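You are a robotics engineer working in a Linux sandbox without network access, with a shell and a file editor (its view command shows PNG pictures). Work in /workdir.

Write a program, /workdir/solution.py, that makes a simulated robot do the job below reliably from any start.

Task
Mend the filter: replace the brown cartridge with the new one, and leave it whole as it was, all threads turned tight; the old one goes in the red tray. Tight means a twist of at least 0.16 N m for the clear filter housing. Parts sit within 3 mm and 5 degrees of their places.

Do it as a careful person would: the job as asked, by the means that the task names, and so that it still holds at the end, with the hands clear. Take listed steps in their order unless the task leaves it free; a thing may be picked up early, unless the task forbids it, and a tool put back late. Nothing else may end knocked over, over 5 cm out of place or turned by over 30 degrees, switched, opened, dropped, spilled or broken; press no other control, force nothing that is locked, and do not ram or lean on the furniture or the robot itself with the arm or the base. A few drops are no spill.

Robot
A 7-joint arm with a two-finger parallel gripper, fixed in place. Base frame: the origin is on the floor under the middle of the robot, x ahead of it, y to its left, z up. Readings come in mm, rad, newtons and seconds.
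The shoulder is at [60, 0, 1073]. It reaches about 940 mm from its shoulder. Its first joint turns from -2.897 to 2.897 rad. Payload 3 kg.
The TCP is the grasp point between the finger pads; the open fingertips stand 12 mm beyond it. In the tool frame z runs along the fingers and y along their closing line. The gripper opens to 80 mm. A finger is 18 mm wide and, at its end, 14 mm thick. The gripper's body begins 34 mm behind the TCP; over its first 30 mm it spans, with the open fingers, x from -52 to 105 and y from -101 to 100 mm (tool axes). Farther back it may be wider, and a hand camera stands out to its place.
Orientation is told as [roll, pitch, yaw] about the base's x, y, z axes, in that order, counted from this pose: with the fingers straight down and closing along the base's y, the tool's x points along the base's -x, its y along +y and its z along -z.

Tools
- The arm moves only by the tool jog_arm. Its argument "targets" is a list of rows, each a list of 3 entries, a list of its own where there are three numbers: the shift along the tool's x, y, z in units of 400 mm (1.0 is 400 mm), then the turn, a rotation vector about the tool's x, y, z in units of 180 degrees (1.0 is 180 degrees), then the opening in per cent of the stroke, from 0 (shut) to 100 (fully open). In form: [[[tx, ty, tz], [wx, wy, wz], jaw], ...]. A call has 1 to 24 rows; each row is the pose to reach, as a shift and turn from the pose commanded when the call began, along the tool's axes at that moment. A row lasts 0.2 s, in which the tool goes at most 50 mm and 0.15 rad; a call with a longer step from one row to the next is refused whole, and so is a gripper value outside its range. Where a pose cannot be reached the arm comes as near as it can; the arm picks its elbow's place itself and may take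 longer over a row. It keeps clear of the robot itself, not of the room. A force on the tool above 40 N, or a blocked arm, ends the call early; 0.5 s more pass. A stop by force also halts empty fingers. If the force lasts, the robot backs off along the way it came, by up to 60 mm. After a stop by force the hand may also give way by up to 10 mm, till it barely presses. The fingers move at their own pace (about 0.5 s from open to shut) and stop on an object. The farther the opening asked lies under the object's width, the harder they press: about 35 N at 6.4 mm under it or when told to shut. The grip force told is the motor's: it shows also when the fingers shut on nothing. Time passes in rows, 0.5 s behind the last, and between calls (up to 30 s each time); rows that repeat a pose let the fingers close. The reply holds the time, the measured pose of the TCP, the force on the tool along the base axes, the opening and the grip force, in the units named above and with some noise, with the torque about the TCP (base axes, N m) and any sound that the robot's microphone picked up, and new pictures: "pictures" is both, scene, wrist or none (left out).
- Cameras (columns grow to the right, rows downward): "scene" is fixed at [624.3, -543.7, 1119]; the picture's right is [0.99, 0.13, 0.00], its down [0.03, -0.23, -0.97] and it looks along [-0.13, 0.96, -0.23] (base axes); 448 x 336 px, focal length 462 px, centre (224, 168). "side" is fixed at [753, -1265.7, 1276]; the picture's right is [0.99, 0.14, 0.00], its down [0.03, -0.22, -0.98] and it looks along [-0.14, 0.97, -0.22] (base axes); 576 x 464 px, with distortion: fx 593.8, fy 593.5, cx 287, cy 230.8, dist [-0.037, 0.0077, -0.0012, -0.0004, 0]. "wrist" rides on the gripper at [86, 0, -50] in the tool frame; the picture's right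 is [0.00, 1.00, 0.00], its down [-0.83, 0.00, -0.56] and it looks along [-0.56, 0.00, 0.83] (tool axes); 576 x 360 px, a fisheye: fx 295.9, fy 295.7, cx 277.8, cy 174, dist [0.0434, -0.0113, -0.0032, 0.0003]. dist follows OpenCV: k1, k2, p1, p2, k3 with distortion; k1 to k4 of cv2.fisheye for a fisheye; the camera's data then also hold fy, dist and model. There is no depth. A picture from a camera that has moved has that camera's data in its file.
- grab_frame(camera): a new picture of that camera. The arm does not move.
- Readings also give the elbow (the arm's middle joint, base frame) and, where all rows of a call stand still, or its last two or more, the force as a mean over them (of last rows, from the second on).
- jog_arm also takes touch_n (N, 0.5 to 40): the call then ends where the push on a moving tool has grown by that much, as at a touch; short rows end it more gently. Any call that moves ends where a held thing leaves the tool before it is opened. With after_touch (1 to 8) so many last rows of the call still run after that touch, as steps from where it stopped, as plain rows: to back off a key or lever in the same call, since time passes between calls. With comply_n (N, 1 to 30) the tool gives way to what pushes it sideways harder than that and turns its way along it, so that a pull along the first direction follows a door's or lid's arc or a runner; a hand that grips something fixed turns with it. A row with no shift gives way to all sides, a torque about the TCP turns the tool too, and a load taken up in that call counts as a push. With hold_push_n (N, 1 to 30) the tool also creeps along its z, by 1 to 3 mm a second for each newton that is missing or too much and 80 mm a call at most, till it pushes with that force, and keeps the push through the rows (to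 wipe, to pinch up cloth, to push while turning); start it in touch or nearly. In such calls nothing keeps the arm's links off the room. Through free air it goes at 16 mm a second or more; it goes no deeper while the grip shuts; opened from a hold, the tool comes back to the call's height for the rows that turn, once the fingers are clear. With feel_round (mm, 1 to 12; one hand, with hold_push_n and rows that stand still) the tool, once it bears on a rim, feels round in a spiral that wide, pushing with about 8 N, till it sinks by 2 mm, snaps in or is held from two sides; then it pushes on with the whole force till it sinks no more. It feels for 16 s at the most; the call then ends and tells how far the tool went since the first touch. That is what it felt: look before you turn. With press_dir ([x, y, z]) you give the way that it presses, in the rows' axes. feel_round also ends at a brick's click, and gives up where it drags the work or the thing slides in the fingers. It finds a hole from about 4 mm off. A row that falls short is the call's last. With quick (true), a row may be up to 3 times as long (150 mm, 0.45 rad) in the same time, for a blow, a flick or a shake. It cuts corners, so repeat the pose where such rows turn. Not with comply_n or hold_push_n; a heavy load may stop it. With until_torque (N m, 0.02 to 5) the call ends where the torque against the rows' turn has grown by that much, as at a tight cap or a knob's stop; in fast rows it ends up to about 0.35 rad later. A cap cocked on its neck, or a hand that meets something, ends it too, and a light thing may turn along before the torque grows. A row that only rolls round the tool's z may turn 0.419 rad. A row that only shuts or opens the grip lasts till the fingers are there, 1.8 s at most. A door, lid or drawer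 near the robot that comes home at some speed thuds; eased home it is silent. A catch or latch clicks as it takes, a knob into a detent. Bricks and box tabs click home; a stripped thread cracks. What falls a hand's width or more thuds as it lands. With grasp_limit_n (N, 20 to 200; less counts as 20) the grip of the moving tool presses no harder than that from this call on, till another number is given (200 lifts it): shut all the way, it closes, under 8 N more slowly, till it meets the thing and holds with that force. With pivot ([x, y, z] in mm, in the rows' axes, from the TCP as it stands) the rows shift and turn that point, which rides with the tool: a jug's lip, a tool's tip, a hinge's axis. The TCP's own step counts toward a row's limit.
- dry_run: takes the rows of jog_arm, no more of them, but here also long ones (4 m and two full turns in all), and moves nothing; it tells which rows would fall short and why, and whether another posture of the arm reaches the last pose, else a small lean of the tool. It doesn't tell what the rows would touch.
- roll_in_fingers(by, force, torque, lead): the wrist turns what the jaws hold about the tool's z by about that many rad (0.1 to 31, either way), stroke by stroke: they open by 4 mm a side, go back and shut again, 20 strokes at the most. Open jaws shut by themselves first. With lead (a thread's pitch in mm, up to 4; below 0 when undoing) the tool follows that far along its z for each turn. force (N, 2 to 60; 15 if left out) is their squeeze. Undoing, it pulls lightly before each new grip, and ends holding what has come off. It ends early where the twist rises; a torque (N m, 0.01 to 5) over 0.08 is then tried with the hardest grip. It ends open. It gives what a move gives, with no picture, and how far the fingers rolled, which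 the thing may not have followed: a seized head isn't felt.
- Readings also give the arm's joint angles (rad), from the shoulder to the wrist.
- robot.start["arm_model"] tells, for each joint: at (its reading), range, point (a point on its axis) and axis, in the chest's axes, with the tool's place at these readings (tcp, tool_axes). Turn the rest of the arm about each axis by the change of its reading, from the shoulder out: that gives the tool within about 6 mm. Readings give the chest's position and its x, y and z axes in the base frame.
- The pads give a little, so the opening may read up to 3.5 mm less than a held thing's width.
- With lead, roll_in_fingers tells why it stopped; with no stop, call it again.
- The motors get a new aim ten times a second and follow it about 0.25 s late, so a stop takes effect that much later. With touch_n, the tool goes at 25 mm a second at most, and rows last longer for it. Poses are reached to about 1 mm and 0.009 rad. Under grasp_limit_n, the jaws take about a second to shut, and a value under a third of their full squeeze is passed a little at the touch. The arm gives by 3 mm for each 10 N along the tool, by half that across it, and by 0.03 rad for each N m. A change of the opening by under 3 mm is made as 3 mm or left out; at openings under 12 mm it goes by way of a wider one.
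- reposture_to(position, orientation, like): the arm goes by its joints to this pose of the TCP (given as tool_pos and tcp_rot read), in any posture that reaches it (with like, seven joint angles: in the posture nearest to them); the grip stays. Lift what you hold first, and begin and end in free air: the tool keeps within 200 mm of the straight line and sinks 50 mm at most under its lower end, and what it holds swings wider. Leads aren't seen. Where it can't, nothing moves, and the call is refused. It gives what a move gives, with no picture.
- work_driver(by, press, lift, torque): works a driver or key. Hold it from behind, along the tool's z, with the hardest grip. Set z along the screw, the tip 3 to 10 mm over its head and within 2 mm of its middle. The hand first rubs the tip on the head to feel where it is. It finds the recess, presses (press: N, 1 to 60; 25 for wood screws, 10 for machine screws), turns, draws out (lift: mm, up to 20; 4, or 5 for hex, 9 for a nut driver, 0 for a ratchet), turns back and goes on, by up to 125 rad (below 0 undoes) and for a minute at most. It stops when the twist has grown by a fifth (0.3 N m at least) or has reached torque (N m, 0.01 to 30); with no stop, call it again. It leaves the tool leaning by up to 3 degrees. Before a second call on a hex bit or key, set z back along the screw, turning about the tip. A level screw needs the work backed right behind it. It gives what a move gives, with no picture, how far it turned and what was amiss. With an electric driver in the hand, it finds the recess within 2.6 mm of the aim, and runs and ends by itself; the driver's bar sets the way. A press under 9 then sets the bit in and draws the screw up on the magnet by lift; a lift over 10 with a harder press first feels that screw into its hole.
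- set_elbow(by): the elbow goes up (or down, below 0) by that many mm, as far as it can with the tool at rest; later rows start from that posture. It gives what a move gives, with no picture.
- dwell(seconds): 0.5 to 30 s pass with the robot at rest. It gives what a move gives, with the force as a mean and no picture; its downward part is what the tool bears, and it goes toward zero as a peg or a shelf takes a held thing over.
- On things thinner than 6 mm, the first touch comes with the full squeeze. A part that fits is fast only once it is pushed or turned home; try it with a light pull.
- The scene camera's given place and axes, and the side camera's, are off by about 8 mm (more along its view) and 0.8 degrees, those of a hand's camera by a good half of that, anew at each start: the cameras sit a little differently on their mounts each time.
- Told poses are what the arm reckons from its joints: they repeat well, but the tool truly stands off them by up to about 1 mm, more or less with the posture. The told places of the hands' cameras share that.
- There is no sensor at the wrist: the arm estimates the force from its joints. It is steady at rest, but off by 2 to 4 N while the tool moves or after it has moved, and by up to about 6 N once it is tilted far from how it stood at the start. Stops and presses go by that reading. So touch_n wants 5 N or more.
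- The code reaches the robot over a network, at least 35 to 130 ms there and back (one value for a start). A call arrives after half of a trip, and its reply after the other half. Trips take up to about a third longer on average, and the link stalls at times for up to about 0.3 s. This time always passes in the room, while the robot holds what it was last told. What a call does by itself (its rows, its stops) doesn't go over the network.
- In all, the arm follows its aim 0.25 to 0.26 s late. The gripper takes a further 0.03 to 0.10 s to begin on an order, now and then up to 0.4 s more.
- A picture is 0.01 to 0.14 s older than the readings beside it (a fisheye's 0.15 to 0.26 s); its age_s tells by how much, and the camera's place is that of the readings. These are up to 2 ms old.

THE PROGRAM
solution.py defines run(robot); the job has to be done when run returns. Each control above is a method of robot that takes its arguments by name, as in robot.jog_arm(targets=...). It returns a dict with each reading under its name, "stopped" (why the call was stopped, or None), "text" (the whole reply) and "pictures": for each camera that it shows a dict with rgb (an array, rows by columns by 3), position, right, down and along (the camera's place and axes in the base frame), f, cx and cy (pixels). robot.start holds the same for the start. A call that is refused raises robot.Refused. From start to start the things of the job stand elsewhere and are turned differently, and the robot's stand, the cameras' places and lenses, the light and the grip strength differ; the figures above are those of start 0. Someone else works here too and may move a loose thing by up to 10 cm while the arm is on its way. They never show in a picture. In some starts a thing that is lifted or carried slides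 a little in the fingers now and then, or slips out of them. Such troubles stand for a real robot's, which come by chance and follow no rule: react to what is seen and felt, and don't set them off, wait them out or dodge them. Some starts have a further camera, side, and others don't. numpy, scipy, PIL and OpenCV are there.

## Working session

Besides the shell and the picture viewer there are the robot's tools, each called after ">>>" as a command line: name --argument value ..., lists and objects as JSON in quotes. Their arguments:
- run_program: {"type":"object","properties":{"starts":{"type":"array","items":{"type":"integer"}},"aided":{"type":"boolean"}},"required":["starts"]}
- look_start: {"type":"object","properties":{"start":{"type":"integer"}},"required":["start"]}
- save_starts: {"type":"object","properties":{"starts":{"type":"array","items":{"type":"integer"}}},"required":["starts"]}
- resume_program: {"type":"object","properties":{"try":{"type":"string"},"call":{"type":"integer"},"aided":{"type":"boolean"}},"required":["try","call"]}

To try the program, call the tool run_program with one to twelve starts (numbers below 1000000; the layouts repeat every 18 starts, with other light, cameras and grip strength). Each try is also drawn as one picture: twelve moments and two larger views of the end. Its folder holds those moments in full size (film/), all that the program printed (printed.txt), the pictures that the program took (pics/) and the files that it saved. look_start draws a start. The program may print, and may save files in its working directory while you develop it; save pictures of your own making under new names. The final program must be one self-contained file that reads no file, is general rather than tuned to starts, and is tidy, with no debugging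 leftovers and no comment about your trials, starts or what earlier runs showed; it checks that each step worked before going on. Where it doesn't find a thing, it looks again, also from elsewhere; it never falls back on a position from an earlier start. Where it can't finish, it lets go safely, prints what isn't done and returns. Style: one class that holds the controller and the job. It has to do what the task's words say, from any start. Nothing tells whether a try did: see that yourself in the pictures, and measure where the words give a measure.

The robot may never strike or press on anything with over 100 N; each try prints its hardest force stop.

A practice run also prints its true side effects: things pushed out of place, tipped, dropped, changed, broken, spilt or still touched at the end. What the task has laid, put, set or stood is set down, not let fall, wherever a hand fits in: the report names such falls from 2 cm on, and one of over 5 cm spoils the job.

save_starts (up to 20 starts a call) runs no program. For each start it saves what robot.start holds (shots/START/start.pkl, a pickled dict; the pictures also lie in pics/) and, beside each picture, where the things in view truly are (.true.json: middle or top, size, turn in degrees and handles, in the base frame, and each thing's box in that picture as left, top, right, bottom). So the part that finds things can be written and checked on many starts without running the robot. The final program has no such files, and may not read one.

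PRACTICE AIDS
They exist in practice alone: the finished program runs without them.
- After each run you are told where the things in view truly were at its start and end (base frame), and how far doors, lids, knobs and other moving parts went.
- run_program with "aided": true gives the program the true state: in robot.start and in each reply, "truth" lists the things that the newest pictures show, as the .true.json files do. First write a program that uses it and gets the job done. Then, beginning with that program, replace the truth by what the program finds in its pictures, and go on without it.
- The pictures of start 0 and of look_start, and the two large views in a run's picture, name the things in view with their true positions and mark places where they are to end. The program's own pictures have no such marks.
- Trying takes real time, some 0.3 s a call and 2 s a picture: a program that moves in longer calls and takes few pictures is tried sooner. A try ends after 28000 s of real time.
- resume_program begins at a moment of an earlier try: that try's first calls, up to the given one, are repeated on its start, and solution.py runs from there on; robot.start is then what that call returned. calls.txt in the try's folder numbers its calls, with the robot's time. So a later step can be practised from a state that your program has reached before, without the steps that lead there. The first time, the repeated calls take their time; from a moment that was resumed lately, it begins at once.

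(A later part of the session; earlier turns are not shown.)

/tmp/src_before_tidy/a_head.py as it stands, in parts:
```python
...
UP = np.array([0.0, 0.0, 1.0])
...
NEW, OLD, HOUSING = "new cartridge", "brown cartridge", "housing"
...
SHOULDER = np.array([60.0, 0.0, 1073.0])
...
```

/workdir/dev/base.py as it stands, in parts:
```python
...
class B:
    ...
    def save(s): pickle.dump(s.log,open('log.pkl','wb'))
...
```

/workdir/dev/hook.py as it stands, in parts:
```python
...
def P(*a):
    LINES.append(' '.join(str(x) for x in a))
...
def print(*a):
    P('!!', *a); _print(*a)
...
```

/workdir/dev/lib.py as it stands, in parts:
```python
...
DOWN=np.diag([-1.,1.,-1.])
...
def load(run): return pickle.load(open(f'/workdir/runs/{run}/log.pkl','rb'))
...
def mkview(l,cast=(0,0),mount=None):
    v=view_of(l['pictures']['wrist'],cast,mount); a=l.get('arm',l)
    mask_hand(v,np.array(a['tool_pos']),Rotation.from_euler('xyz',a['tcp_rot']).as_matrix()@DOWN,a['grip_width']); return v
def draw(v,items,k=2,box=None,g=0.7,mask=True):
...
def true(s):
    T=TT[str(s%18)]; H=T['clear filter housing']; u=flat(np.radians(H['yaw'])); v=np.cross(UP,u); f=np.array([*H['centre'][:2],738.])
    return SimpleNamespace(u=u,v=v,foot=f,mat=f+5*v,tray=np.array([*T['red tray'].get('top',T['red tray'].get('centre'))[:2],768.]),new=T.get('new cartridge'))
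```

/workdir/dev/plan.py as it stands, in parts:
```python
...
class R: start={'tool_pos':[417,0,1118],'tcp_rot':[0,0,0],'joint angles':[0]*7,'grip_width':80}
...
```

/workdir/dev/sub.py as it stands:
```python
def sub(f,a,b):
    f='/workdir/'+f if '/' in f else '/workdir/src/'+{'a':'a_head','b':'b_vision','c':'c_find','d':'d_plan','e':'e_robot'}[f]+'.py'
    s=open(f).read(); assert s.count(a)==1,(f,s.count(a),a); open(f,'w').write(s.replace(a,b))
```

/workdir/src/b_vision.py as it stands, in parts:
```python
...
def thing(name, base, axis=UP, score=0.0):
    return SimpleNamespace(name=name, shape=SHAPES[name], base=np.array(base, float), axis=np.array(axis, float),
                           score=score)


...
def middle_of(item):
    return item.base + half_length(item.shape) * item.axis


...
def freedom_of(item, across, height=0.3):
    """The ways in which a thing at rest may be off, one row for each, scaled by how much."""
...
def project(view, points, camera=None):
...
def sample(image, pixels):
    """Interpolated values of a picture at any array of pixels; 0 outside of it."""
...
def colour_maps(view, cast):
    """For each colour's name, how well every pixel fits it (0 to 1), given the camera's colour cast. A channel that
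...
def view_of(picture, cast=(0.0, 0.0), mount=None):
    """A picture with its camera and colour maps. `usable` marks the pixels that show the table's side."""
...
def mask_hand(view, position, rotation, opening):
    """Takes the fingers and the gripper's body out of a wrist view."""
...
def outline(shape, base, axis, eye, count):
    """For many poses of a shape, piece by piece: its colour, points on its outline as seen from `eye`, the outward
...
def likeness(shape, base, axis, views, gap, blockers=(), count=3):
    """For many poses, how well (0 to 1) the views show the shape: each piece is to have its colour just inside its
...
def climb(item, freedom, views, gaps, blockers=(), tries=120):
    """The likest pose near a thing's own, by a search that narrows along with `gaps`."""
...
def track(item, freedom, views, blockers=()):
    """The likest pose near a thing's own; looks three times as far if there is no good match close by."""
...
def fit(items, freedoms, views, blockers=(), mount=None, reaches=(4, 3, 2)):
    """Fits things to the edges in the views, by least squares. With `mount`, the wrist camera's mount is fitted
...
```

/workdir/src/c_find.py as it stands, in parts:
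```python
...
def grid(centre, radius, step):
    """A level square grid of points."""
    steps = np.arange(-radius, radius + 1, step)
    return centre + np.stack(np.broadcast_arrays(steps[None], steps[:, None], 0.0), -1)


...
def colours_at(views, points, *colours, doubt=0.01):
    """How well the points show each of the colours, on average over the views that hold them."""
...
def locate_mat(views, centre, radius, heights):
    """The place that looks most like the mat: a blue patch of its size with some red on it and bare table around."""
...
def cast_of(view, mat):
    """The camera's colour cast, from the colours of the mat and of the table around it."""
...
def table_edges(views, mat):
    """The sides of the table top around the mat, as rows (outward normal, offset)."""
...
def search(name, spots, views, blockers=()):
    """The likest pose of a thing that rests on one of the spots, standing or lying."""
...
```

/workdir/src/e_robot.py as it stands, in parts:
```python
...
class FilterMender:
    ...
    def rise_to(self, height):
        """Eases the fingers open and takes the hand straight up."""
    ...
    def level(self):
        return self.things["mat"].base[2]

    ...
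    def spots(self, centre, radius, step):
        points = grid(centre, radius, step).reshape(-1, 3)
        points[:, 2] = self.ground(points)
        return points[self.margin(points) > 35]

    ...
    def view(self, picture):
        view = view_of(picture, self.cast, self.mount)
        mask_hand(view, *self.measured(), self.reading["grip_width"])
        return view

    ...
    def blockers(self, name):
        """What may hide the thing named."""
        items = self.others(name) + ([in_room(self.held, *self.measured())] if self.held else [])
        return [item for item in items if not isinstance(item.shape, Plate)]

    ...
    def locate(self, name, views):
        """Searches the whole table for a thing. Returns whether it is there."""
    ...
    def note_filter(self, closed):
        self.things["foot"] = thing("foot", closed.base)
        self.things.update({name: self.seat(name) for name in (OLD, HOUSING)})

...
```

```bash
cd /workdir && sed -n 300,620p src/e_robot.py
```

```text
        if name in SEAT and not (name == NEW and self.seated(OLD) or name == OLD and self.seated(NEW)):
            found.append(track(self.seat(name), freedom_of(self.seat(name), 1.0), views, blockers))
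        seen = self.note(max(found, key=lambda item: item.score), views, SEEN)
        if seen and name in (NEW, HOUSING) and not self.seated(name):
            self.ends_unknown.add(name)
        return seen

    def tell_ends(self, name):
        """Looks at one end of a thing, to learn which way round it is."""
        item, options = self.things[name], []
        for sign in (np.sign(item.axis[2]),) if stands(item) else (-1, 1):
            face = middle_of(item) + sign * half_length(item.shape) * item.axis
            heading = bearing(face) if stands(item) else heading_of(-sign * item.axis)
            for swing in (0.0, -0.5, 0.5):
                pose = self.viewpoint(face, 230, heading + swing, 0.6 if stands(item) else 0.9)
                eye = pose[:3] + rotation_of(pose) @ CAMERA
                hides = any(hidden(face, eye, other.shape, other.base, other.axis) for other in self.blockers(name))
                cost = min(strain(pose), 3) + 5 * hides - 4 * sign * unit(eye - face) @ item.axis
                options.append((cost, sign, pose))
        _, sign, pose = min(options, key=lambda option: option[0])
        view = self.look_from(pose)
        if not self.confirm(name, [view]):
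            raise Setback(f"the {name} is not where it was")
        item = self.things[name]
        reach = half_length(item.shape) * item.axis
        if shows_opening(item, middle_of(item) + sign * reach, view) == (sign > 0):
            self.things[name] = thing(name, middle_of(item) + reach, -item.axis)
        self.ends_unknown.discard(name)

    def measure_held(self, view):
        """Measures the held thing anew if the view clearly shows that it has slid or swung in the fingers."""
        position, rotation = self.measured()
        item, (x, y, _) = in_room(self.held, position, rotation), rotation.T
        lever = middle_of(item) - position
        swings = [np.append(np.cross(pivot, lever), np.cross(pivot, item.axis)) for pivot in (y, x)]
        freedom = np.array([[*(-3 * UP), 0, 0, 0], 0.035 * swings[0], 0.012 * swings[1],
                            [*(1.5 * x), 0, 0, 0], [*(0.4 * y), 0, 0, 0]])
        strict, guesses = SimpleNamespace(**{**vars(view), "contrasts": (0.04, 0.6)}), []
        for amounts in product((0, 2.5, 5), (-6, -3, 0, 3, 6)):
            guess = climb(thing(item.name, *moved(item, freedom[:2], amounts)), freedom, [strict], (5, 4, 3, 2.5))
            guess.score -= 0.004 * np.abs(amounts).sum()
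            guesses.append(guess)
        best = max(guesses, key=lambda guess: guess.score)
        if best.score > max(0.58, climb(item, 0.25 * freedom, [strict], (3, 2.5)).score + 0.15):
            (best,), _ = fit([best], [freedom], [view])
            self.held = in_tool(best, position, rotation)

    def locate_foot(self, views):
        """Searches for the foot, and takes the parts that sit on it along. Returns whether it is seen."""
        riders, old = [name for name in SEAT if self.seated(name)], self.things.pop("foot")
        top = search("foot's top", self.spots(old.base, 200, 10), views)
        self.things["foot"] = thing("foot", top.base) if top.score > SEEN_AGAIN else old
        self.things.update({name: self.seat(name) for name in riders})
        seen = self.confirm("foot", views)
        self.spout = spout_of(views, self.things["foot"])
        return seen

    def follow(self, name, view):
        """How far the foot or the tray has been moved. If the view doesn't show it, looks again from higher up."""
        before = self.things[name].base
        if not self.confirm(name, [view], SEEN_AGAIN if name == "foot" else 0.6):
            views = [view, self.look_from(within_reach(self.pose() + 100 * RISE))]
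            if not (self.locate_foot(views) if name == "foot" else self.locate(name, views)):
                raise Setback(f"the {name} is not where it was")
        return self.things[name].base - before

    def find_missing(self):
        """Searches from other sides for the things whose places are still not known."""
        for shift in (220.0, -220.0):
            missing = [name for name in ("tray", HOUSING, NEW, OLD) if name not in self.things]
            views = self.survey(shift, 420.0) if missing else []
            for name in missing:
                self.locate(name, views)

    def review(self):
        """Looks over the whole table and finds every thing anew."""
        self.rise_to(self.level() + 215)
        views = self.survey(30.0 * (self.setbacks % 3))
        if not self.confirm("foot", views, SEEN):
            self.locate_foot(views)
        for name in ("tray", HOUSING, NEW, OLD):
            covered = name in (NEW, OLD) and self.seated(name) and self.seated(HOUSING)
            if name in self.things and not covered and not self.confirm(name, views, SEEN):
                del self.things[name]
            if name not in self.things:
                self.locate(name, views)
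        self.find_missing()
        self.unsure = False

    def first_views(self):
        """The pictures of the start or, if they have led nowhere, a look around."""
        if not self.setbacks:
            return [self.view(picture) if name == "wrist" else view_of(picture)
                    for name, picture in self.robot.start["pictures"].items()]
        views = []
        self.rise_to(SHOULDER[2] + 80)
        for heading in np.linspace(-1.2, 1.2, 5) + self.chance.uniform(-0.3, 0.3):
            self.move(poses_of(SHOULDER + 430 * flat(heading) + 80 * UP, heading, 0.3))
            views.append(self.look())
        return views

    def get_bearings(self):
        """Finds the mat and the things, and measures the table's height and the wrist camera's mount."""
        self.things = {"mat": locate_mat(self.first_views(), SHOULDER, 1100, np.arange(500, 1000, 25))}
        if not self.things["mat"].score:
            raise Setback("the mat is not to be seen")
        views = self.survey()
        mat = locate_mat(views, self.things["mat"].base, 600, self.level() + np.arange(-140, 141, 14))
        self.cast = cast_of(views[1], mat)
        for view in views:
            view.colours = colour_maps(view, self.cast)
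        mat = climb(mat, freedom_of(mat, 12, 10), views, (16, 12, 8, 6, 5))
        (mat,), _ = fit([mat], [freedom_of(mat, 12, 20)], views, reaches=(14, 10, 7, 5))
        self.things["mat"] = mat
        self.edges = table_edges(views, mat)
        self.locate("leaflet", views)
        closed = search("closed filter", self.spots(mat.base, 400, 10), views)
        if closed.score < SEEN:
            raise Setback("the filter is not to be seen")

        self.note_filter(closed)
        above = poses_of(closed.base + 225 * UP, bearing(closed.base), 0.0)
        views += [self.look_from(above + (0, 0, 0, twist, 0)) for twist in (-1.4, 2.8, 0.7)]
        closed = climb(closed, freedom_of(closed, 4, 5), views[3:], (10, 8, 6))
        (closed,), self.mount = fit([closed], [freedom_of(closed, 8, 10)], views, mount=self.mount,
                                    reaches=(14, 12, 10, 8, 6, 4))
        mat.base[2] = closed.base[2] = self.feel_top(closed) - closed.shape[-1].high
        mat = climb(mat, freedom_of(mat, 12, 0.01), views, (16, 12, 8, 6, 4))
        (closed, mat), self.mount = fit([closed, mat], [freedom_of(closed, 4, 0.01), freedom_of(mat, 8, 0.01)], views,
                                        mount=self.mount, reaches=(10, 8, 6, 4, 3, 2))
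        self.things = {"mat": mat}
        self.note_filter(closed)
        self.spout = spout_of(views, self.things["foot"])
        for name in ("leaflet", "tray", NEW):
            self.locate(name, views[:3])
        self.calibrated, self.unsure, self.setbacks = True, False, 0
        self.find_missing()

    def note_filter(self, closed):
        self.things["foot"] = thing("foot", closed.base)
        self.things.update({name: self.seat(name) for name in (OLD, HOUSING)})

    def feel_top(self, item):
        """The height of a thing's top, by a light touch with the fingertips."""
        above = poses_of(item.base + (item.shape[-1].high + FINGER[0][0] + 25) * UP, self.pose()[3], 0.0)
        self.move(above)
        self.set_opening(20.0)
        if not self.move(above - 50 * RISE, step=2.5, touch_n=6):
            raise Setback("the housing's top is not where it was seen")
        height = self.measured()[0][2] - FINGER[0][0]
        self.move(above)
        self.set_opening(80.0)
        return height

    # ------------------------------------------------------------ taking and leaving

    def free_places(self, name, axes, count=40):
        """The best places for a thing to rest with its axis along one of `axes`: near by, on even ground, well clear
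        of the other things, of the hand's way to them and of the table's edge. Each carries its drawback as `score`."""
        item, mat, obstacles, places = self.things[name], self.things["mat"], self.obstacles(name), []
        half, radius = half_length(item.shape), item.shape[0].radius
        for spot, axis in product(self.spots(mat.base, 390, 20), axes):
            height, spread = (half, radius) if abs(axis[2]) > 0.5 else (radius, half)
            place = thing(name, spot + height * UP - half * axis, axis)
            even = spot[2] <= self.level() and abs(beyond(mat, spot)) > spread + 12
            room, margin = distance_to(place, obstacles).min(), self.margin(spot)
            if even and room > 25 and margin > 70:
                way, reach = np.linalg.norm((spot - item.base)[:2]), np.linalg.norm(spot - SHOULDER)
                place.score = (way / 150 + 3 * ramp(reach, 800, 900) + 3 * ramp(room, 90, 25) ** 2
                               + 4 * ramp(margin, 230, 70) ** 2 + (spot[2] < self.level()) / 2)
                places.append(place)
        places = best_of(places, count + 120)
        for part in self.loose_parts(name):
            grips = grips_on(part)
            costs = self.cost(grips, part.name, name)
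            grips, costs = grips[np.isfinite(costs)], costs[np.isfinite(costs)]
            for place in places:
                if len(grips):
                    place.score += 1.5 * min(costs + crowding(hand_gaps(grips, OPENING[part.name], surface_of(place))))
                else:
                    place.score += 6 * ramp(distance_to(place, middle_of(part)), 260, 100)
        return best_of(places, count)

    def lay_places(self, name):
        """The best places to lay a thing so that one grip can then stand it up."""
        places = self.free_places(name, -flat(bearing(self.things[name].base) + np.array([-1.5, -1.1, 1.3])), 150)
        for place in places:
            headings = headings_for(place)
            place.score += self.cost(grip_on(place, headings, -0.7 * flat(headings) @ place.axis), name).min()
        return best_of(places, 25)

    def best_placing(self, held, goals, heading):
        """Cost, pose and goal of the best way to leave a held thing at one of the goals."""
        best = np.inf, None, None
        for goal in goals:
            if goal.score < best[0]:
                poses = placings(held, goal, headings_for(goal))
                costs = goal.score + self.cost(poses, held.name) + 0.1 * abs(poses[:, 3] - heading)
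                if costs.min() < best[0]:
                    best = costs.min(), poses[costs.argmin()], goal
        return best

    def best_grip(self, name, goals):
        """The best pose to take a thing in, so that it can be left at one of the goals; None if there is none."""
        item = self.things[name]
        grips = grips_on(item)
        levers = np.linalg.norm((grips[:, :3] - middle_of(item))[:, :2], axis=1)
        costs, best, tried = self.cost(grips, name) + levers / 80, (np.inf, None), set()
        for row in np.argsort(costs):
            held = in_tool(item, grips[row, :3], rotation_of(grips[row]))
            way = (*held.axis.round(1), levers[row] > 25)
            if costs[row] < best[0] and way not in tried:
                tried.add(way)
                total = costs[row] + self.best_placing(held, goals, grips[row, 3])[0]
                best = (total, grips[row]) if total < best[0] else best
        return best[1]

    def approach(self, name, planned):
        """Brings the open fingers around a thing, looking on the way that it is still there. The planned grip follows
        what the looks show."""
        self.opening, before = OPENING[name], self.things[name]
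        height = (planned[:3] - before.base) @ before.axis
        self.travel(planned + 55 * RISE)
        for _ in range(2 if stands(before) else 1):
            if not self.confirm(name, [self.look()]) or np.linalg.norm(self.things[name].base - before.base) > 12:
                raise Setback(f"the {name} is not where it was")
            now = self.things[name]
            grip = planned + (*(now.base - before.base + height * (now.axis - before.axis)), 0, 0)
            if self.pose()[2] > grip[2] + 10:
                self.move(grip + 40 * RISE)
            if self.move(grip, step=5, touch_n=9) and self.pose()[2] > grip[2] + 5:
                raise Setback(f"the hand met something on its way to the {name}")

    def close_on(self, name):
        self.set_opening(0.0)
        if not self.grips(name):
            raise Setback(f"the fingers missed the {name}")
        self.held = in_tool(self.things[name], *self.measured())

    def let_go(self):
        self.things[self.held.name] = in_room(self.held, *self.measured())
        opening, self.held = OPENING[self.held.name], None
        self.set_opening(opening)

    def lower(self, goal):
        """Lowers the held thing till it bears on something. Returns how far above its goal it then is."""
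        pose = self.pose()
        pose[2] -= in_room(self.held, *self.measured()).base[2] - goal.base[2]
        touched = self.pose()[2] > pose[2] + 10 and self.move(pose + 8 * RISE, step=4, touch_n=7)
        if not (touched or self.move(pose - 24 * RISE, step=1.5, touch_n=6)):
            raise Setback(f"nothing bears the {goal.name} where it should rest")
        return self.measured()[0][2] - pose[2]

    def set_down(self, goal, support):
        """Sets the held thing down and lets go. Where it bears too early on the foot, it feels round for its way."""
        before, height = np.inf, self.lower(goal)
        while support == "foot" and SNAG[goal.name] < height < before - 1:
            self.stay(2, hold_push_n=8, feel_round=5, press_dir=self.down())
            before, height = height, self.lower(goal)
        if height > (12 if support else CLEARANCE - 4):
            raise Setback(f"the {goal.name} does not go down into its place")
        self.let_go()
        self.things[goal.name] = thing(goal.name, goal.base, goal.axis)

    def carry(self, goals, support=None):
        """Brings the held thing to the best of the goals, sets it down there and checks how it stands. `support`
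        names the thing that the goals lie on, if that is loose."""
        name = self.held.name
        hover = (CLEARANCE + 2 + PASSES_OVER.get((name, support), 0.0)) * RISE
        for _ in range(4):
            _, pose, goal = self.best_placing(self.held, goals, self.pose()[3])
            if pose is None:
                raise Setback(f"there is no way to set the {name} down")
            view = self.look_from(pose + hover)
            self.measure_held(view)
            shift = self.follow(support, view) if support else np.zeros(3)
            goals = [goal := thing(name, goal.base + shift, goal.axis)]
            if np.linalg.norm(shift) < 10:
                break
        else:
            raise Setback(f"the {support}'s place can't be made out")
        self.move(placings(self.held, goal, pose[3]) + hover)
        self.set_down(goal, support)
        self.move(self.pose() + 55 * RISE, step=25)
        if not self.confirm(name, [self.look()]):
            raise Setback(f"the {name} did not stay as it was set down")

    def bring(self, name, goals, support=None):
        """Takes a thing to one of the goals. Returns False if no single grip can do that."""
        grip = self.best_grip(name, goals)
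        if grip is None:
            return False
        self.approach(name, grip)
        self.close_on(name)
        self.carry(goals, support)
        self.setbacks = 0
        return True

    def stand_up(self, name):
        """Stands a thing on its open end; where one grip can't, lays it down first so that the next can."""
        if not (self.bring(name, self.free_places(name, [UP])) or self.bring(name, self.lay_places(name))
                or self.shove(name) or self.make_room(name)):
            raise Setback(f"the {name} lies where the hand can't take it")

    def best_stroke(self, item, step):
        """As much of `step` as one stroke can shift a lying thing by, without leaving an end of it half way up the
        mat's edge, with that stroke's first pose and run; None if there is no such stroke."""
        for part in np.outer((1.0, 1.2, 0.8, 0.6, 0.4, 0.25), step):
            outside = beyond(self.things["mat"], ends_of(item) + part)
            perched = (outside > -5) & (outside < 0.8 * item.shape[0].radius + 1)
            if abs(unit(step) @ item.axis) > 0.5 or not perched.any():
                starts, run = strokes_on(item, part)
                costs = self.cost(starts, item.name, opening=0.0) + self.cost(starts + run, item.name, opening=0.0)
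                if np.isfinite(costs).any():
                    return part, starts[costs.argmin()], run
        return None

    def shifted(self, item, step):
        """A lying thing after a level step; None if it would run into something, or fall from what it lies on."""
        there, radius = thing(item.name, item.base + step, item.axis), item.shape[0].radius
        middle, dragged = middle_of(there), abs(unit(step) @ item.axis) > 0.5
```

```bash
cd /workdir && sed -n 620,840p src/e_robot.py; cat dev/b238.py; cat dev/matsc.py; cat dev/build.sh
```

```text
        middle, dragged = middle_of(there), abs(unit(step) @ item.axis) > 0.5
        front = middle + np.sign(step @ item.axis) * half_length(item.shape) * item.axis
        stubs = dragged and self.ground(front) > max(self.ground(front - step), front[2] - radius + 4)
        falls = self.ground(middle) < self.ground(middle - step) or self.margin(middle) < 50
        there.base[2] += max(self.ground(middle) + radius - middle[2], 0)
        return None if stubs or falls or distance_to(there, self.obstacles(item.name)).min() < -5 else there

    def way_out(self, item):
        """The first step of the shortest way by which a lying thing can be rolled and dragged to where the hand can
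        take it; None if there is no way."""
        across = unit(np.cross(UP, item.axis))
        steps = 1.8 * item.shape[0].radius * np.array([across, np.cross(across, UP)])
        reached, queue = {(0, 0)}, [(np.zeros(2), item, None)]
        for cell, here, first in queue:
            for move in self.chance.permutation([(1, 0), (-1, 0), (0, 1), (0, -1)]):
                step, onward = move @ steps, cell + move
                there = tuple(onward) not in reached and np.hypot(*onward) < 7 and self.shifted(here, step)
                if there and self.best_stroke(here, step):
                    reached.add(tuple(onward))
                    queue.append((onward, there, step if first is None else first))
                    if self.takeable(there):
                        return queue[-1][2]
        return None

    def shove(self, name):
        """Takes a lying thing one step on its way out, by a stroke of the shut fingertips over its top. Returns False
        if that can't be done."""
        item = self.things[name]
        step = None if stands(item) else self.way_out(item)
        if step is None:
            return False
        step, start, run = self.best_stroke(item, step)
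        self.opening = 0.0
        self.travel(start + 10 * RISE)
        if self.move(start - 18 * RISE, step=1.5, touch_n=6):
            for _ in range(4):
                self.move(self.pose() + (run - run[2] * RISE) / 4, step=1.5, hold_push_n=7, press_dir=self.down())
            self.move(self.pose() + 6 * RISE, step=0.6)
        self.move(self.pose() + 40 * RISE)
        self.things[name] = thing(name, item.base + step, item.axis)
        self.review()
        if (middle_of(self.things.get(name, item)) - middle_of(item)) @ unit(step) < 4:
            raise Setback(f"the {name} did not follow the fingertips")
        return True

    def make_room(self, name):
        """Moves a loose part out of the hand's way to the one named. Returns False if there is none to move."""
        near = [part for part in self.loose_parts(name) if distance_to(part, middle_of(self.things[name])) < 200]
        return any(self.bring(part.name, self.free_places(part.name, [part.axis])) for part in near)

    def free_hand(self):
        """Sets the held thing down: at a free place nearby, or else right where it is. It is then looked for anew."""
        name = self.held.name
        self.things[name] = in_room(self.held, *self.measured())
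        if not (name == HOUSING and self.seated(name)):
            with suppress(Setback, self.robot.Refused):
                self.carry(self.free_places(name, [UP, -UP, *flat(self.pose()[3] + np.array([0, np.pi]))], 100))
        if self.held:
            pose = self.pose()
            self.move(pose - (pose[2] - self.level()) * RISE, step=3, touch_n=6)
            self.let_go()
        self.things.pop(name, None)

    # ------------------------------------------------------------ the thread

    def grip_cap(self, twist):
        """Grips the cap of the housing on the foot, with the wrist at `twist`."""
        self.things[HOUSING] = self.seat(HOUSING)
        grip = grip_on(self.things[HOUSING], bearing(self.things["foot"].base) + twist, 0.0)
        if np.linalg.norm(grip[:3] - self.pose()[:3]) > 6:
            self.approach(HOUSING, grip)
        else:
            angles = np.linspace(0, self.pose()[3] - grip[3], 12)[1:, None]
            self.jog(0 * angles * UP, angles * UP)
        self.move(grip)
        self.close_on(HOUSING)
        self.centre_foot()

    def comes_off(self):
        """Pulls lightly on the gripped housing. Returns whether it comes free of the thread."""
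        free = self.pose() + 15 * RISE
        for _ in range(3):
            height = self.pose()[2]
            if not self.move(free, step=1.5, touch_n=11):
                self.engaged = 0.0
                return True
            if self.pose()[2] < height + 2:
                break
        return False

    def take_housing_off(self):
        """Unscrews the housing and stands it aside. At the thread's very start it would take the foot along, so a
        rising twist ends a stroke, and the last strokes pull lightly."""
        places = self.free_places(HOUSING, [UP])
        self.grip_cap(-1.0)
        for strokes in range(14):
            if self.comes_off():
                self.carry(places)
                self.setbacks = 0
                return
            if strokes:
                self.let_go()
                self.grip_cap(-1.0)
            pull = 4.0 if self.engaged < STROKE + 1 else 0.0
            self.turn(-min(abs(self.engaged) + 0.4, STROKE), 0.2, pull, until_torque=0.4)
        self.let_go()
        raise Setback("the housing does not come off")

    def tighten(self, twists):
        """One stroke: free runs where the thread is known and felt to be slack, and small steps that add their twists
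        to the list. Returns whether the housing is tight."""
        end = self.engaged + STROKE
        for _ in range(40):
            free_run = min(end, THREAD - 0.8) - self.engaged
            if free_run > 0.1 and max(twists[-3:]) < 0.2:
                self.turn(free_run, 0.2, until_torque=0.4)
            for _ in range(4):
                if self.engaged > end - 0.1:
                    return False
                self.turn(0.03, 0.04)
                twists.append(self.reading["ft_torque"][2] - np.mean(self.idle_twists))
                enough = np.interp(self.engaged - THREAD, (-0.25, 0.05), TIGHT)
                if max(np.mean(twists[-4:]), twists[-1] - 0.13) > enough:
                    return True
        return False

    def screw_housing_on(self):
        """Turns the housing tight. Checks that the thread takes, and that the housing ends all the way down."""
        twists, firm = [0.0] * 4, False
        while not firm and self.engaged < THREAD + STROKE:
            self.grip_cap(3.0)
            firm = self.tighten(twists)
            if self.engaged < 1.5 * STROKE and self.comes_off():
                self.set_down(self.seat(HOUSING), "foot")
                raise Setback("the thread did not take")
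            self.let_go()
        self.move(self.pose() + 45 * RISE, step=25)
        closed = thing("closed filter", self.things["foot"].base)
        self.tight = firm and self.feel_top(closed) < closed.base[2] + closed.shape[-1].high + 2
        if not self.tight:
            self.take_housing_off()
            raise Setback("the housing did not go down tight")
        self.unsure = True

    # ------------------------------------------------------------ the job

    def bin_old(self):
        tray, (half, radius) = self.things["tray"], (half_length(SHAPES[OLD]), SHAPES[OLD][0].radius)
        floor = tray.base - TRAY_DEPTH * UP
        goals = [thing(OLD, floor), thing(OLD, floor + 2 * half * UP, -UP)]
        goals += [thing(OLD, floor + radius * UP - half * axis, axis, 0.5)
                  for axis in flat(heading_of(tray.axis) + np.pi / 4 + np.arange(4) * np.pi / 2)]
        if not self.bring(OLD, goals, "tray"):
            self.stand_up(OLD)

    def fit_part(self, name):
        if self.things[name].axis[2] < 0.97 or not self.bring(name, [self.seat(name)], "foot"):
            self.stand_up(name)

    def next_step(self):
        """Does what comes next. Returns False when nothing more can be done."""
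        found = set(self.things)
        if self.held:
            self.free_hand()
        elif not self.calibrated:
            self.get_bearings()
        elif self.unsure:
            self.review()
        elif self.ends_unknown & found:
            self.tell_ends(min(self.ends_unknown & found))
        elif self.seated(OLD) and NEW in found and self.things[NEW].axis[2] < 0.97 and self.takeable(self.things[NEW]):
            self.stand_up(NEW)
        elif self.seated(HOUSING) and not self.seated(NEW):
            if not {NEW, "tray"} <= found:
                return False
            self.take_housing_off()
        elif {OLD, "tray"} <= found and not self.binned():
            self.bin_old()
        elif NEW in found and not self.seated(NEW) and not self.seated(OLD):
            self.fit_part(NEW)
        elif HOUSING in found and self.seated(NEW) and not self.seated(HOUSING):
            self.fit_part(HOUSING)
        elif self.seated(HOUSING) and not self.tight:
            self.screw_housing_on()
        else:
            return False
        return True

    def withdraw(self):
        """Lets go safely and takes the hand clear of the things."""
        try:
            if self.held:
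                self.free_hand()
            self.rise_to(SHOULDER[2])
        except (Setback, self.robot.Refused) as setback:
            print(f"The hand could not be taken clear: {setback}.")

    def mend(self):
        for _ in range(120):
            try:
                if self.setbacks > 8 or not self.next_step():
                    break
            except (Setback, self.robot.Refused) as setback:
                print(f"Setback: {setback}.")
                self.setbacks, self.unsure = self.setbacks + 1, True
        self.withdraw()
        results = {"put the brown cartridge in the tray": self.binned(), "fit the new cartridge": self.seated(NEW),
                   "screw the housing on tight": self.tight and self.seated(HOUSING)}
        undone = [part for part, done in results.items() if not done]
        print(f"Not done: {'; '.join(undone)}." if undone else "The filter is mended.")


def run(robot):
    FilterMender(robot).mend()
from plan import *
L=load('046_start238'); T=true(238)
views=[mkview(l) for l in L[:3]]
mat=locate_mat(views,np.array([480,460,725.]),600,725+np.arange(-140,141,14)); print(mat.base,mat.axis,mat.score,T.mat)
cast=cast_of(views[1],mat); print(cast)
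for v in views: v.colours=colour_maps(v,cast)
mat = climb(mat, freedom_of(mat, 12, 10), views, (16, 12, 8, 6, 5)); print(mat.base,mat.axis,mat.score)
(mat,), _ = fit([mat], [freedom_of(mat, 12, 20)], views, reaches=(14, 10, 7, 5)); print(mat.base,mat.axis,mat.score)
m=FilterMender(R()); m.things={'mat':mat}; m.edges=table_edges(views,mat)
print(m.locate('leaflet',views),m.things.get('leaflet') and (m.things['leaflet'].base,m.things['leaflet'].score))
closed = search("closed filter", m.spots(mat.base, 400, 10), views); print(closed.base,closed.score,T.foot)
m.note_filter(closed)
for n in ('tray',NEW): print(n,m.locate(n,views),m.things.get(n) and (m.things[n].base,m.things[n].axis,m.things[n].score))
it=[i for i in m.things.values()]
cv2.imwrite('m.png',np.vstack([np.hstack([draw(v,it,1,g=2.5,mask=False) for v in views]),np.hstack([np.uint8(255*np.dstack([v.colours['blue'],v.colours['wood'],v.colours['black']])) for v in views])]))
from lib import *
from multiprocessing import Pool
def one(s):
    S=pickle.load(open(f'/workdir/shots/{s}/start.pkl','rb')); T=true(s); vs={}
    for n,p in S['pictures'].items():
        vs[n]=view_of(p)
        if n=='wrist': mask_hand(vs[n],np.array(S['tool_pos']),Rotation.from_euler('xyz',S['tcp_rot']).as_matrix()@DOWN,80)
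    r=[]
    for views in (list(vs.values()),[v for n,v in vs.items() if n!='wrist']):
        m=locate_mat(views,SHOULDER,1100,np.arange(500,1000,25)); d=m.base-T.mat
        r+=[m.score,np.hypot(*d[:2]),d[2],np.degrees(np.arccos(min(abs(m.axis@T.u),1)))]
    return [s,len(vs),*r]
if __name__=='__main__':
    ss=sorted(int(x) for x in os.listdir('/workdir/shots'))
    with Pool(2) as P: X=np.array(P.map(one,ss))
    np.save('matsc.npy',X)
    print(X[np.argsort(X[:,2])][:10]); print(X[np.argsort(-X[:,3])][:6]); print(np.percentile(X,[0,5,50,95,100],axis=0)); print((X[:,1]==2).sum(),len(X))
    L=load('046_start238')
    for k in range(3,40,8):
        m=locate_mat([mkview(l) for l in L[k:k+5]],SHOULDER,1100,np.arange(500,1000,25)); print(k,m.base,m.score)
    m=locate_mat([mkview(l) for l in L[:3]],np.array([480,460,725.]),600,725+np.arange(-140,141,14)); print(m.base,m.axis,m.score)
#!/bin/sh
cd /workdir
cat src/a_head.py src/b_vision.py src/c_find.py src/d_plan.py src/e_robot.py > solution.py
[ "$1" = final ] || cat dev/hook.py >> solution.py
python3 -c "import ast;ast.parse(open('/workdir/solution.py').read())"
```

```bash
cd /workdir/dev && python3 b238.py; cat lib.py | head -80; cat plan.py | head -40
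```

```text
[500. 420. 725.] [-0.71  0.71  0.  ] 0.17883585 [473.54 438.54 738.  ]
[-0.07 -0.04]
[496.78 416.05 704.99] [-0.71  0.7   0.  ] 0.1678995122686637
[501.03 419.87 714.05] [-0.7   0.71  0.  ] 0.1678995122686637
True (array([676.33, 797.91, 838.31]), np.float64(0.7580079149680112))
[476.92 432.45 714.27] 0.44291438686935064 [470. 435. 738.]
tray True (array([634.43, 290.22, 744.15]), array([0.71, 0.71, 0.  ]), np.float64(0.6902696112314108))
new cartridge False None
import pickle,glob,os,sys,time
import numpy as np, cv2
for f in ('a_head','b_vision','c_find'): exec(compile(open(f'/workdir/src/{f}.py').read(),f,'exec'))
DOWN=np.diag([-1.,1.,-1.])
np.set_printoptions(precision=2,suppress=True,linewidth=200)
def load(run): return pickle.load(open(f'/workdir/runs/{run}/log.pkl','rb'))
def tr(L,name):
    for l in L[::-1]:
        for t in l.get('truth',[]):
            if name in t['name'] and 'centre' in t: return t
def mkview(l,cast=(0,0),mount=None):
    v=view_of(l['pictures']['wrist'],cast,mount); a=l.get('arm',l)
    mask_hand(v,np.array(a['tool_pos']),Rotation.from_euler('xyz',a['tcp_rot']).as_matrix()@DOWN,a['grip_width']); return v
def draw(v,items,k=2,box=None,g=0.7,mask=True):
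    im=(255*(np.clip(v.rgb,0,255)/255)**g)[:,:,::-1].astype(np.uint8).copy()
    if mask: im[v.usable<0.5]=im[v.usable<0.5]//2+np.array([60,0,60],np.uint8)
    im=cv2.resize(im,None,fx=k,fy=k,interpolation=cv2.INTER_CUBIC)
    for it in items:
        others=[o for o in items if o is not it and not isinstance(o.shape,Plate)]
        for c,P,N,D in outline(it.shape,it.base[None],it.axis[None],v.eye,10):
            ok=(D[0]>0)&in_sight(v,P[0],others)
            for q in project(v,P[0][ok]):
                cv2.circle(im,tuple(int(x) for x in np.round(((q+.5)*k-.5)*8)),8,(0,255,0),-1,cv2.LINE_AA,3)
    if box: im=im[int(box[1]*k):int(box[3]*k),int(box[0]*k):int(box[2]*k)]
    return im
import json
TT=json.load(open('/workdir/dev/truth.json'))
def true(s):
    T=TT[str(s%18)]; H=T['clear filter housing']; u=flat(np.radians(H['yaw'])); v=np.cross(UP,u); f=np.array([*H['centre'][:2],738.])
    return SimpleNamespace(u=u,v=v,foot=f,mat=f+5*v,tray=np.array([*T['red tray'].get('top',T['red tray'].get('centre'))[:2],768.]),new=T.get('new cartridge'))
from lib import *
for f in ('d_plan','e_robot'): exec(compile(open(f'/workdir/src/{f}.py').read(),f,'exec'))
class R: start={'tool_pos':[417,0,1118],'tcp_rot':[0,0,0],'joint angles':[0]*7,'grip_width':80}
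def mender(run,k):
    L=load(run); l=L[k]; m=FilterMender(R())
    m.things={n:thing(n,*p) for n,p in l['things'].items()}; m.edges=l['edges']; m.calibrated=True
    vs=[mkview(q,l['cast'],l['mount']) for q in L[:6]]
    m.spout=spout_of(vs,m.things['foot'])
    return m
```

View /workdir/dev/m.png

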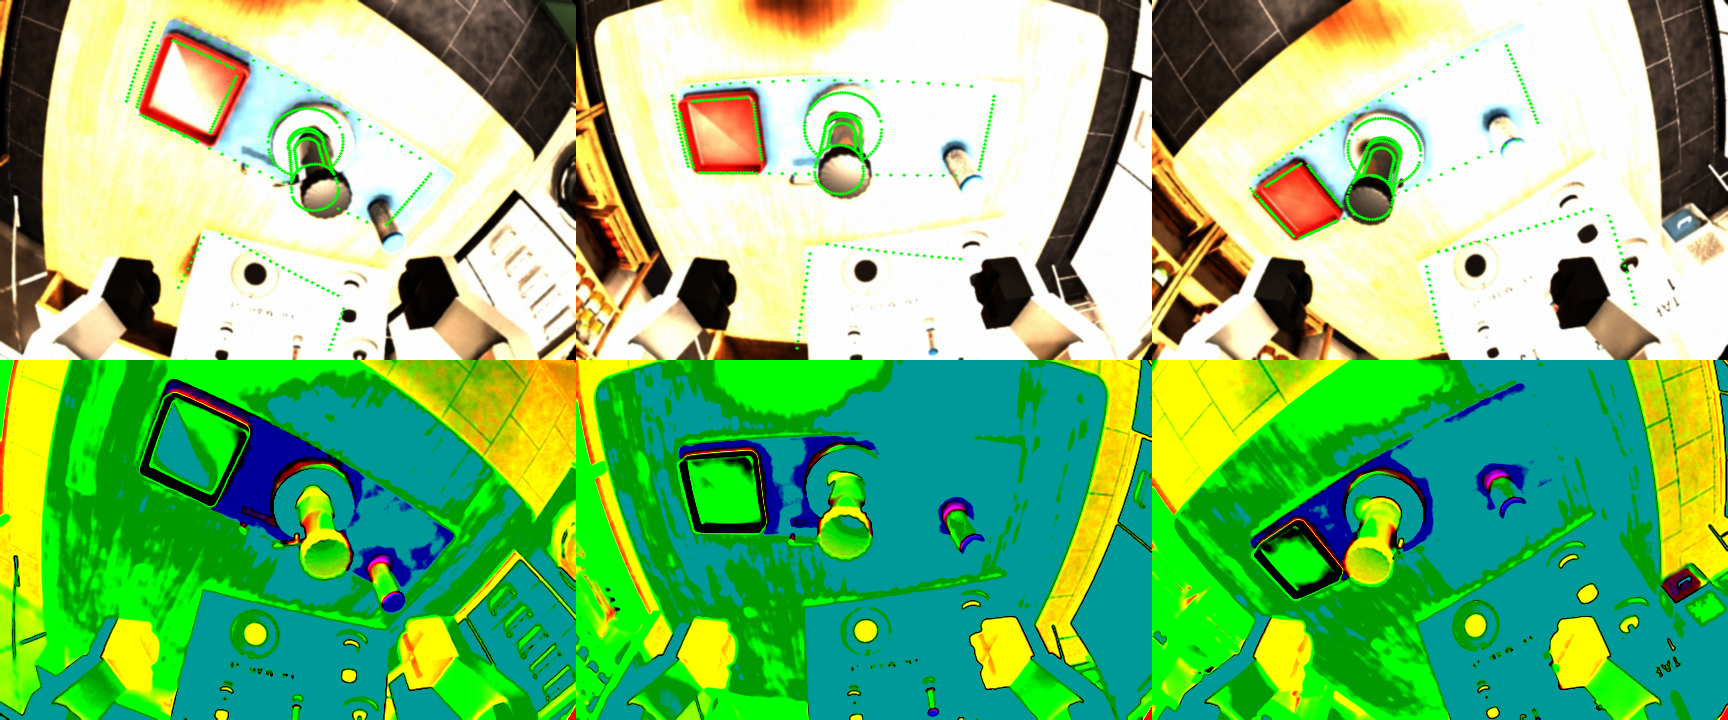

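```bash
cd /workdir/dev && cat > matsc2.py <<'EOF'
from lib import *
from multiprocessing import Pool
def one(s):
    S=pickle.load(open(f'/workdir/shots/{s}/start.pkl','rb')); T=true(s); vs={}
    for n,p in S['pictures'].items():
        vs[n]=view_of(p)
        if n=='wrist': mask_hand(vs[n],np.array(S['tool_pos']),Rotation.from_euler('xyz',S['tcp_rot']).as_matrix()@DOWN,80)
    r=[]
    for views in (list(vs.values()),[v for n,v in vs.items() if n!='side']):
        m=locate_mat(views,SHOULDER,1100,np.arange(500,1000,25)); d=m.base-T.mat
        r+=[m.score,np.hypot(*d[:2]),d[2],np.degrees(np.arccos(min(abs(m.axis@T.u),1)))]
    return [s,len(vs),*r,np.linalg.norm((T.mat-SHOULDER)[:2])]
if __name__=='__main__':
    ss=sorted(int(x) for x in os.listdir('/workdir/shots'))
    with Pool(2) as P: X=np.array(P.map(one,ss))
    np.save('matsc2.npy',X)
    print(X[np.argsort(X[:,6])][:8]); print(X[np.argsort(-X[:,7])][:8]); print(X[np.argsort(-X[:,3])][:4]); print(np.percentile(X,[0,5,50,95,100],axis=0)); print((X[:,1]==2).sum(),len(X))
EOF
time OMP_NUM_THREADS=1 python3 matsc2.py
```

```text
[[ 238.      3.      0.29   22.42  -13.      0.      0.22  187.32 -213.     90.    602.76]
 [1004.      3.      0.28   21.21   12.      0.      0.25   21.21   12.      0.    639.41]
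 [1075.      3.      0.27   17.15   12.      0.      0.27   17.15   12.      0.    756.95]
 [   7.      3.      0.36    6.63  -13.      0.      0.29   13.61  -13.      0.    602.76]
 [1029.      3.      0.33   55.55   37.      0.      0.29   24.19   37.      0.    707.77]
 [1015.      3.      0.31   13.61   12.      0.      0.29   64.24   37.      0.    602.76]
 [1038.      3.      0.33   15.47  -13.      0.      0.31   15.47  -13.      0.    752.62]
 [1043.      3.      0.34   18.23   12.      0.      0.31   10.53   12.      0.    753.82]]
[[ 238.      3.      0.29   22.42  -13.      0.      0.22  187.32 -213.     90.    602.76]
 [1015.      3.      0.31   13.61   12.      0.      0.29   64.24   37.      0.    602.76]
 [1013.      3.      0.38   32.6   -13.      0.      0.35   60.85  -13.      0.    653.52]
 [1070.      3.      0.4    11.38  -13.      0.      0.38   52.8   -38.      0.    753.82]
 [1039.      3.      0.35   11.46  -13.      0.      0.34   52.32   37.      0.    756.95]
 [1034.      3.      0.36   56.51   12.      0.      0.39   51.91   37.      0.    753.82]
 [1003.      3.      0.39   11.46  -13.      0.      0.39   50.95   37.      0.    756.95]
 [1077.      3.      0.43   13.26  -13.      0.      0.34   49.99   12.      0.    608.16]]
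[[1034.      3.      0.36   56.51   12.      0.      0.39   51.91   37.      0.    753.82]
 [1029.      3.      0.33   55.55   37.      0.      0.29   24.19   37.      0.    707.77]
 [1008.      3.      0.35   40.69  -13.      0.      0.33    8.8    12.      0.    608.16]
 [  27.      3.      0.38   39.66  -13.      0.      0.33   39.66  -13.      0.    652.93]]
[[   0.      3.      0.27    4.56  -38.      0.      0.22    4.7  -213.      0.    602.76]
 [   6.8     3.      0.33    5.53  -13.      0.      0.31    8.8   -18.      0.    602.76]
 [1031.      3.      0.4    13.61  -13.      0.      0.37   19.08   12.      0.    656.23]
 [1092.2     3.      0.5    35.51   12.      0.      0.42   50.18   37.      0.    763.94]
 [1099.      3.      0.53   56.51   37.      0.      0.46  187.32   37.     90.    763.94]]
0 137
real	3m22.350s
user	6m16.372s
sys	0m2.361s
```

```bash
cd /workdir/dev && cp -r ../src /tmp/src_before_safety && python3 - <<'EOF'
from sub import sub
sub('c','''    """The place that looks most like the mat: a blue patch of its size with some red on it and bare table around."""
''','''    """The place within `radius` of a centre that looks most like the mat: a blue patch of its size with some red on it
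    and bare table around."""
''')
sub('c','''        points = grid(np.array([*centre[:2], height]), radius, step)
''','''        points = grid(np.array([*centre[:2], height]), radius + 200, step)
        near = np.linalg.norm((points - centre)[..., :2], axis=-1) < radius
''')
sub('c','''scores = (blue_share + red_share) * cv2''','''scores = near * (blue_share + red_share) * cv2''')
sub('e','''        """The pictures of the start or, if they have led nowhere, a look around."""
        if not self.setbacks:
            return [self.view(picture) if name == "wrist" else view_of(picture)
                    for name, picture in self.robot.start["pictures"].items()]
        views = []
        self.rise_to(SHOULDER[2] + 80)
''','''        """The pictures of the start or, if they have led nowhere, new ones of the fixed cameras and a look around."""
        pictures = self.robot.start["pictures"]
        fixed = [name for name in pictures if name != "wrist"]
        if not self.setbacks:
            return [self.view(pictures["wrist"]), *(view_of(pictures[name]) for name in fixed)]
        self.rise_to(SHOULDER[2] + 80)
        views = [view_of(self.robot.grab_frame(camera=name)["pictures"][name]) for name in fixed]
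''')
sub('e','''SHOULDER, 1100, np.arange(500, 1000, 25))}
        if not self.things["mat"].score:
''','''SHOULDER, 900, np.arange(600, 950, 25))}
        if self.things["mat"].score < 0.17:
''')
sub('e','''self.things["mat"].base, 600, self.level()''','''self.things["mat"].base, 400, self.level()''')
EOF
cat > b238.py <<'EOF'
from plan import *
L=load('046_start238'); T=true(238)
S=pickle.load(open('/workdir/shots/238/start.pkl','rb'))
fixed=[view_of(p) for n,p in S['pictures'].items() if n!='wrist']
for k in range(3,40,8):
    for fx in (fixed,fixed[:1]):
        m=locate_mat(fx+[mkview(l) for l in L[k:k+5]],SHOULDER,900,np.arange(600,950,25)); print(k,len(fx),m.base,m.score)
views=[mkview(l) for l in L[:3]]
mat=locate_mat(views,np.array([480,460,725.]),400,725+np.arange(-140,141,14)); print(mat.base,mat.axis,mat.score,T.mat)
cast=cast_of(views[1],mat); print(cast)
for v in views: v.colours=colour_maps(v,cast)
mat = climb(mat, freedom_of(mat, 12, 10), views, (16, 12, 8, 6, 5)); print(mat.base,mat.axis,mat.score)
(mat,), _ = fit([mat], [freedom_of(mat, 12, 20)], views, reaches=(14, 10, 7, 5)); print(mat.base,mat.axis,mat.score)
m=FilterMender(R()); m.things={'mat':mat}; m.edges=table_edges(views,mat)
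closed = search("closed filter", m.spots(mat.base, 400, 10), views); print(closed.base,closed.score,T.foot)
closed = climb(closed, freedom_of(closed, 4, 12), views, (7, 6, 5, 4, 3)); print(closed.base,closed.score,T.foot)
mat.base[2]=738
m.note_filter(closed)
for n in ('leaflet','tray',NEW): print(n,m.locate(n,views),m.things.get(n) and (m.things[n].base,m.things[n].axis,m.things[n].score))
print(T.new)
f=search(NEW, m.spots(mat.base,620,10), views, m.blockers(NEW)); print(f.base,f.axis,f.score)
f=thing(NEW,np.array(T.new['centre'])-51.5*UP); f=track(f,freedom_of(f,2.5),views); print(f.base,f.score)
EOF
python3 b238.py
```

```text
3 2 [460. 420. 750.] 0.2895073
3 1 [620. 540. 600.] 0.20480323
11 2 [460. 420. 750.] 0.28693444
11 1 [600. 540. 600.] 0.19851917
19 2 [460. 420. 750.] 0.28534847
19 1 [600. 560. 625.] 0.20343703
27 2 [460. 420. 750.] 0.28622025
27 1 [600. 560. 625.] 0.21568409
35 2 [460. 440. 750.] 0.29904288
35 1 [480. 440. 725.] 0.21870919
[500. 420. 725.] [-0.71  0.71  0.  ] 0.17883585 [473.54 438.54 738.  ]
[-0.07 -0.04]
[496.78 416.05 704.99] [-0.71  0.7   0.  ] 0.1678995122686637
[501.03 419.87 714.05] [-0.7   0.71  0.  ] 0.1678995122686637
[476.92 432.45 714.27] 0.44291438686935064 [470. 435. 738.]
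[469.59 431.8  730.44] 0.5306706369862476 [470. 435. 738.]
leaflet True (array([638.29, 778.31, 862.33]), array([ 0.7 , -0.71,  0.  ]), np.float64(0.7554310088169252))
tray True (array([613.41, 291.47, 767.89]), array([0.7 , 0.71, 0.  ]), np.float64(0.9632464680221628))
new cartridge False None
{'name': 'new cartridge', 'centre': [383.0, 599.0, 789.0], 'size': [40.0, 40.0, 103.0], 'yaw': 90.0, 'tilt': 0, 'foot_top_z': [738.0, 841.0], 'box': [251, 154, 269, 199]}
[734.14 611.46 729.94] [0. 0. 1.] 0.37986719070919384
[374.67 598.11 737.41] 0.49792581461380087
```

```bash
cd /workdir/dev && cat >> b238.py <<'EOF'
print('pale',colours_at(views, middle_of(f)[None], 'pale'))
for gap in (7,5,3):
    print(gap,likeness(f.shape,f.base[None],f.axis[None],views,gap,(),2),[likeness(f.shape,f.base[None],f.axis[None],[v],gap,(),3) for v in views])
for v in views:
    for c,P,N,D in outline(f.shape,f.base[None],f.axis[None],v.eye,3):
        ok=D[0]>0; inner=project(v,P[0]-np.minimum(5,D[0])[:,None]*N[0]); outer=project(v,P[0]+5*N[0])
        print(c,'col',sample(v.colours[c],inner)[ok],'con',np.linalg.norm((sample(v.tones, inner) - sample(v.tones, outer)) * (0.6, 1, 2), axis=-1)[ok])
ims=[]
for v in views:
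    c=project(v,middle_of(f)); ims.append(draw(v,[f],6,box=(c[0]-40,c[1]-40,c[0]+40,c[1]+40),g=1,mask=False)[:470,:470])
cv2.imwrite('m.png',np.hstack(ims))
EOF
python3 b238.py | tail -n 22
```

```text
[501.03 419.87 714.05] [-0.7   0.71  0.  ] 0.1678995122686637
[476.92 432.45 714.27] 0.44291438686935064 [470. 435. 738.]
[469.59 431.8  730.44] 0.5306706369862476 [470. 435. 738.]
leaflet True (array([638.29, 778.31, 862.33]), array([ 0.7 , -0.71,  0.  ]), np.float64(0.7554310088169252))
tray True (array([613.41, 291.47, 767.89]), array([0.7 , 0.71, 0.  ]), np.float64(0.9632464680221628))
new cartridge False None
{'name': 'new cartridge', 'centre': [383.0, 599.0, 789.0], 'size': [40.0, 40.0, 103.0], 'yaw': 90.0, 'tilt': 0, 'foot_top_z': [738.0, 841.0], 'box': [251, 154, 269, 199]}
[734.14 611.46 729.94] [0. 0. 1.] 0.37986719070919384
[374.67 598.11 737.41] 0.49792581461380087
pale [[1.]]
7 [0.43] [array([0.52]), array([0.43]), array([0.32])]
5 [0.5] [array([0.59]), array([0.52]), array([0.44])]
3 [0.48] [array([0.55]), array([0.59]), array([0.47])]
blue col [0.   0.   0.08 0.77 1.   0.74 0.36 0.   0.19 1.   1.   0.86 0.56 0.25] con [0.37 0.41 0.23 0.24 0.5  0.63 0.58 0.35 0.33 0.56 0.64 0.58 0.35 0.4 ]
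pale col [1.   1.   1.   0.25 1.   0.97 0.41 0.83] con [0.36 0.27 0.26 0.4  0.44 0.37 0.49 0.58]
blue col [0.6  0.6  0.6  0.49 0.94 1.   1.   0.58 0.6  0.6  0.6  0.6  0.6  0.6 ] con [0.2  0.21 0.22 0.3  0.65 0.74 0.71 0.3  0.23 0.17 0.13 0.11 0.12 0.17]
blue col [0.   0.   0.   0.74 0.95 0.95 0.51 0.25 0.05 0.98 1.   0.96 0.42 0.6 ] con [0.32 0.26 0.21 0.22 0.37 0.47 0.48 0.27 0.3  0.6  0.73 0.71 0.4  0.3 ]
pale col [1.   1.   1.   0.17 1.   1.   1.   0.31] con [0.22 0.08 0.1  0.42 0.24 0.24 0.22 0.43]
blue col [0.6  0.6  0.6  0.72 0.89 0.96 0.8  0.53 0.6  0.6  0.6  0.6  0.6  0.6 ] con [0.02 0.01 0.13 0.25 0.42 0.48 0.47 0.14 0.   0.   0.   0.06 0.01 0.03]
blue col [0.   0.24 0.   0.76 1.   1.   1.   0.04 0.   1.   1.   1.   0.87 0.11] con [0.24 0.14 0.18 0.25 0.34 0.33 0.28 0.19 0.23 0.57 0.65 0.59 0.44 0.2 ]
pale col [1.   1.   1.   1.   1.   1.   1.   0.59] con [0.16 0.08 0.02 0.15 0.06 0.07 0.06 0.34]
blue col [0.6  0.6  0.6  0.62 0.62 0.98 1.   0.41 0.6  0.6  0.6  0.6  0.6  0.6 ] con [0.   0.02 0.03 0.19 0.35 0.45 0.39 0.17 0.   0.   0.   0.   0.   0.  ]
```

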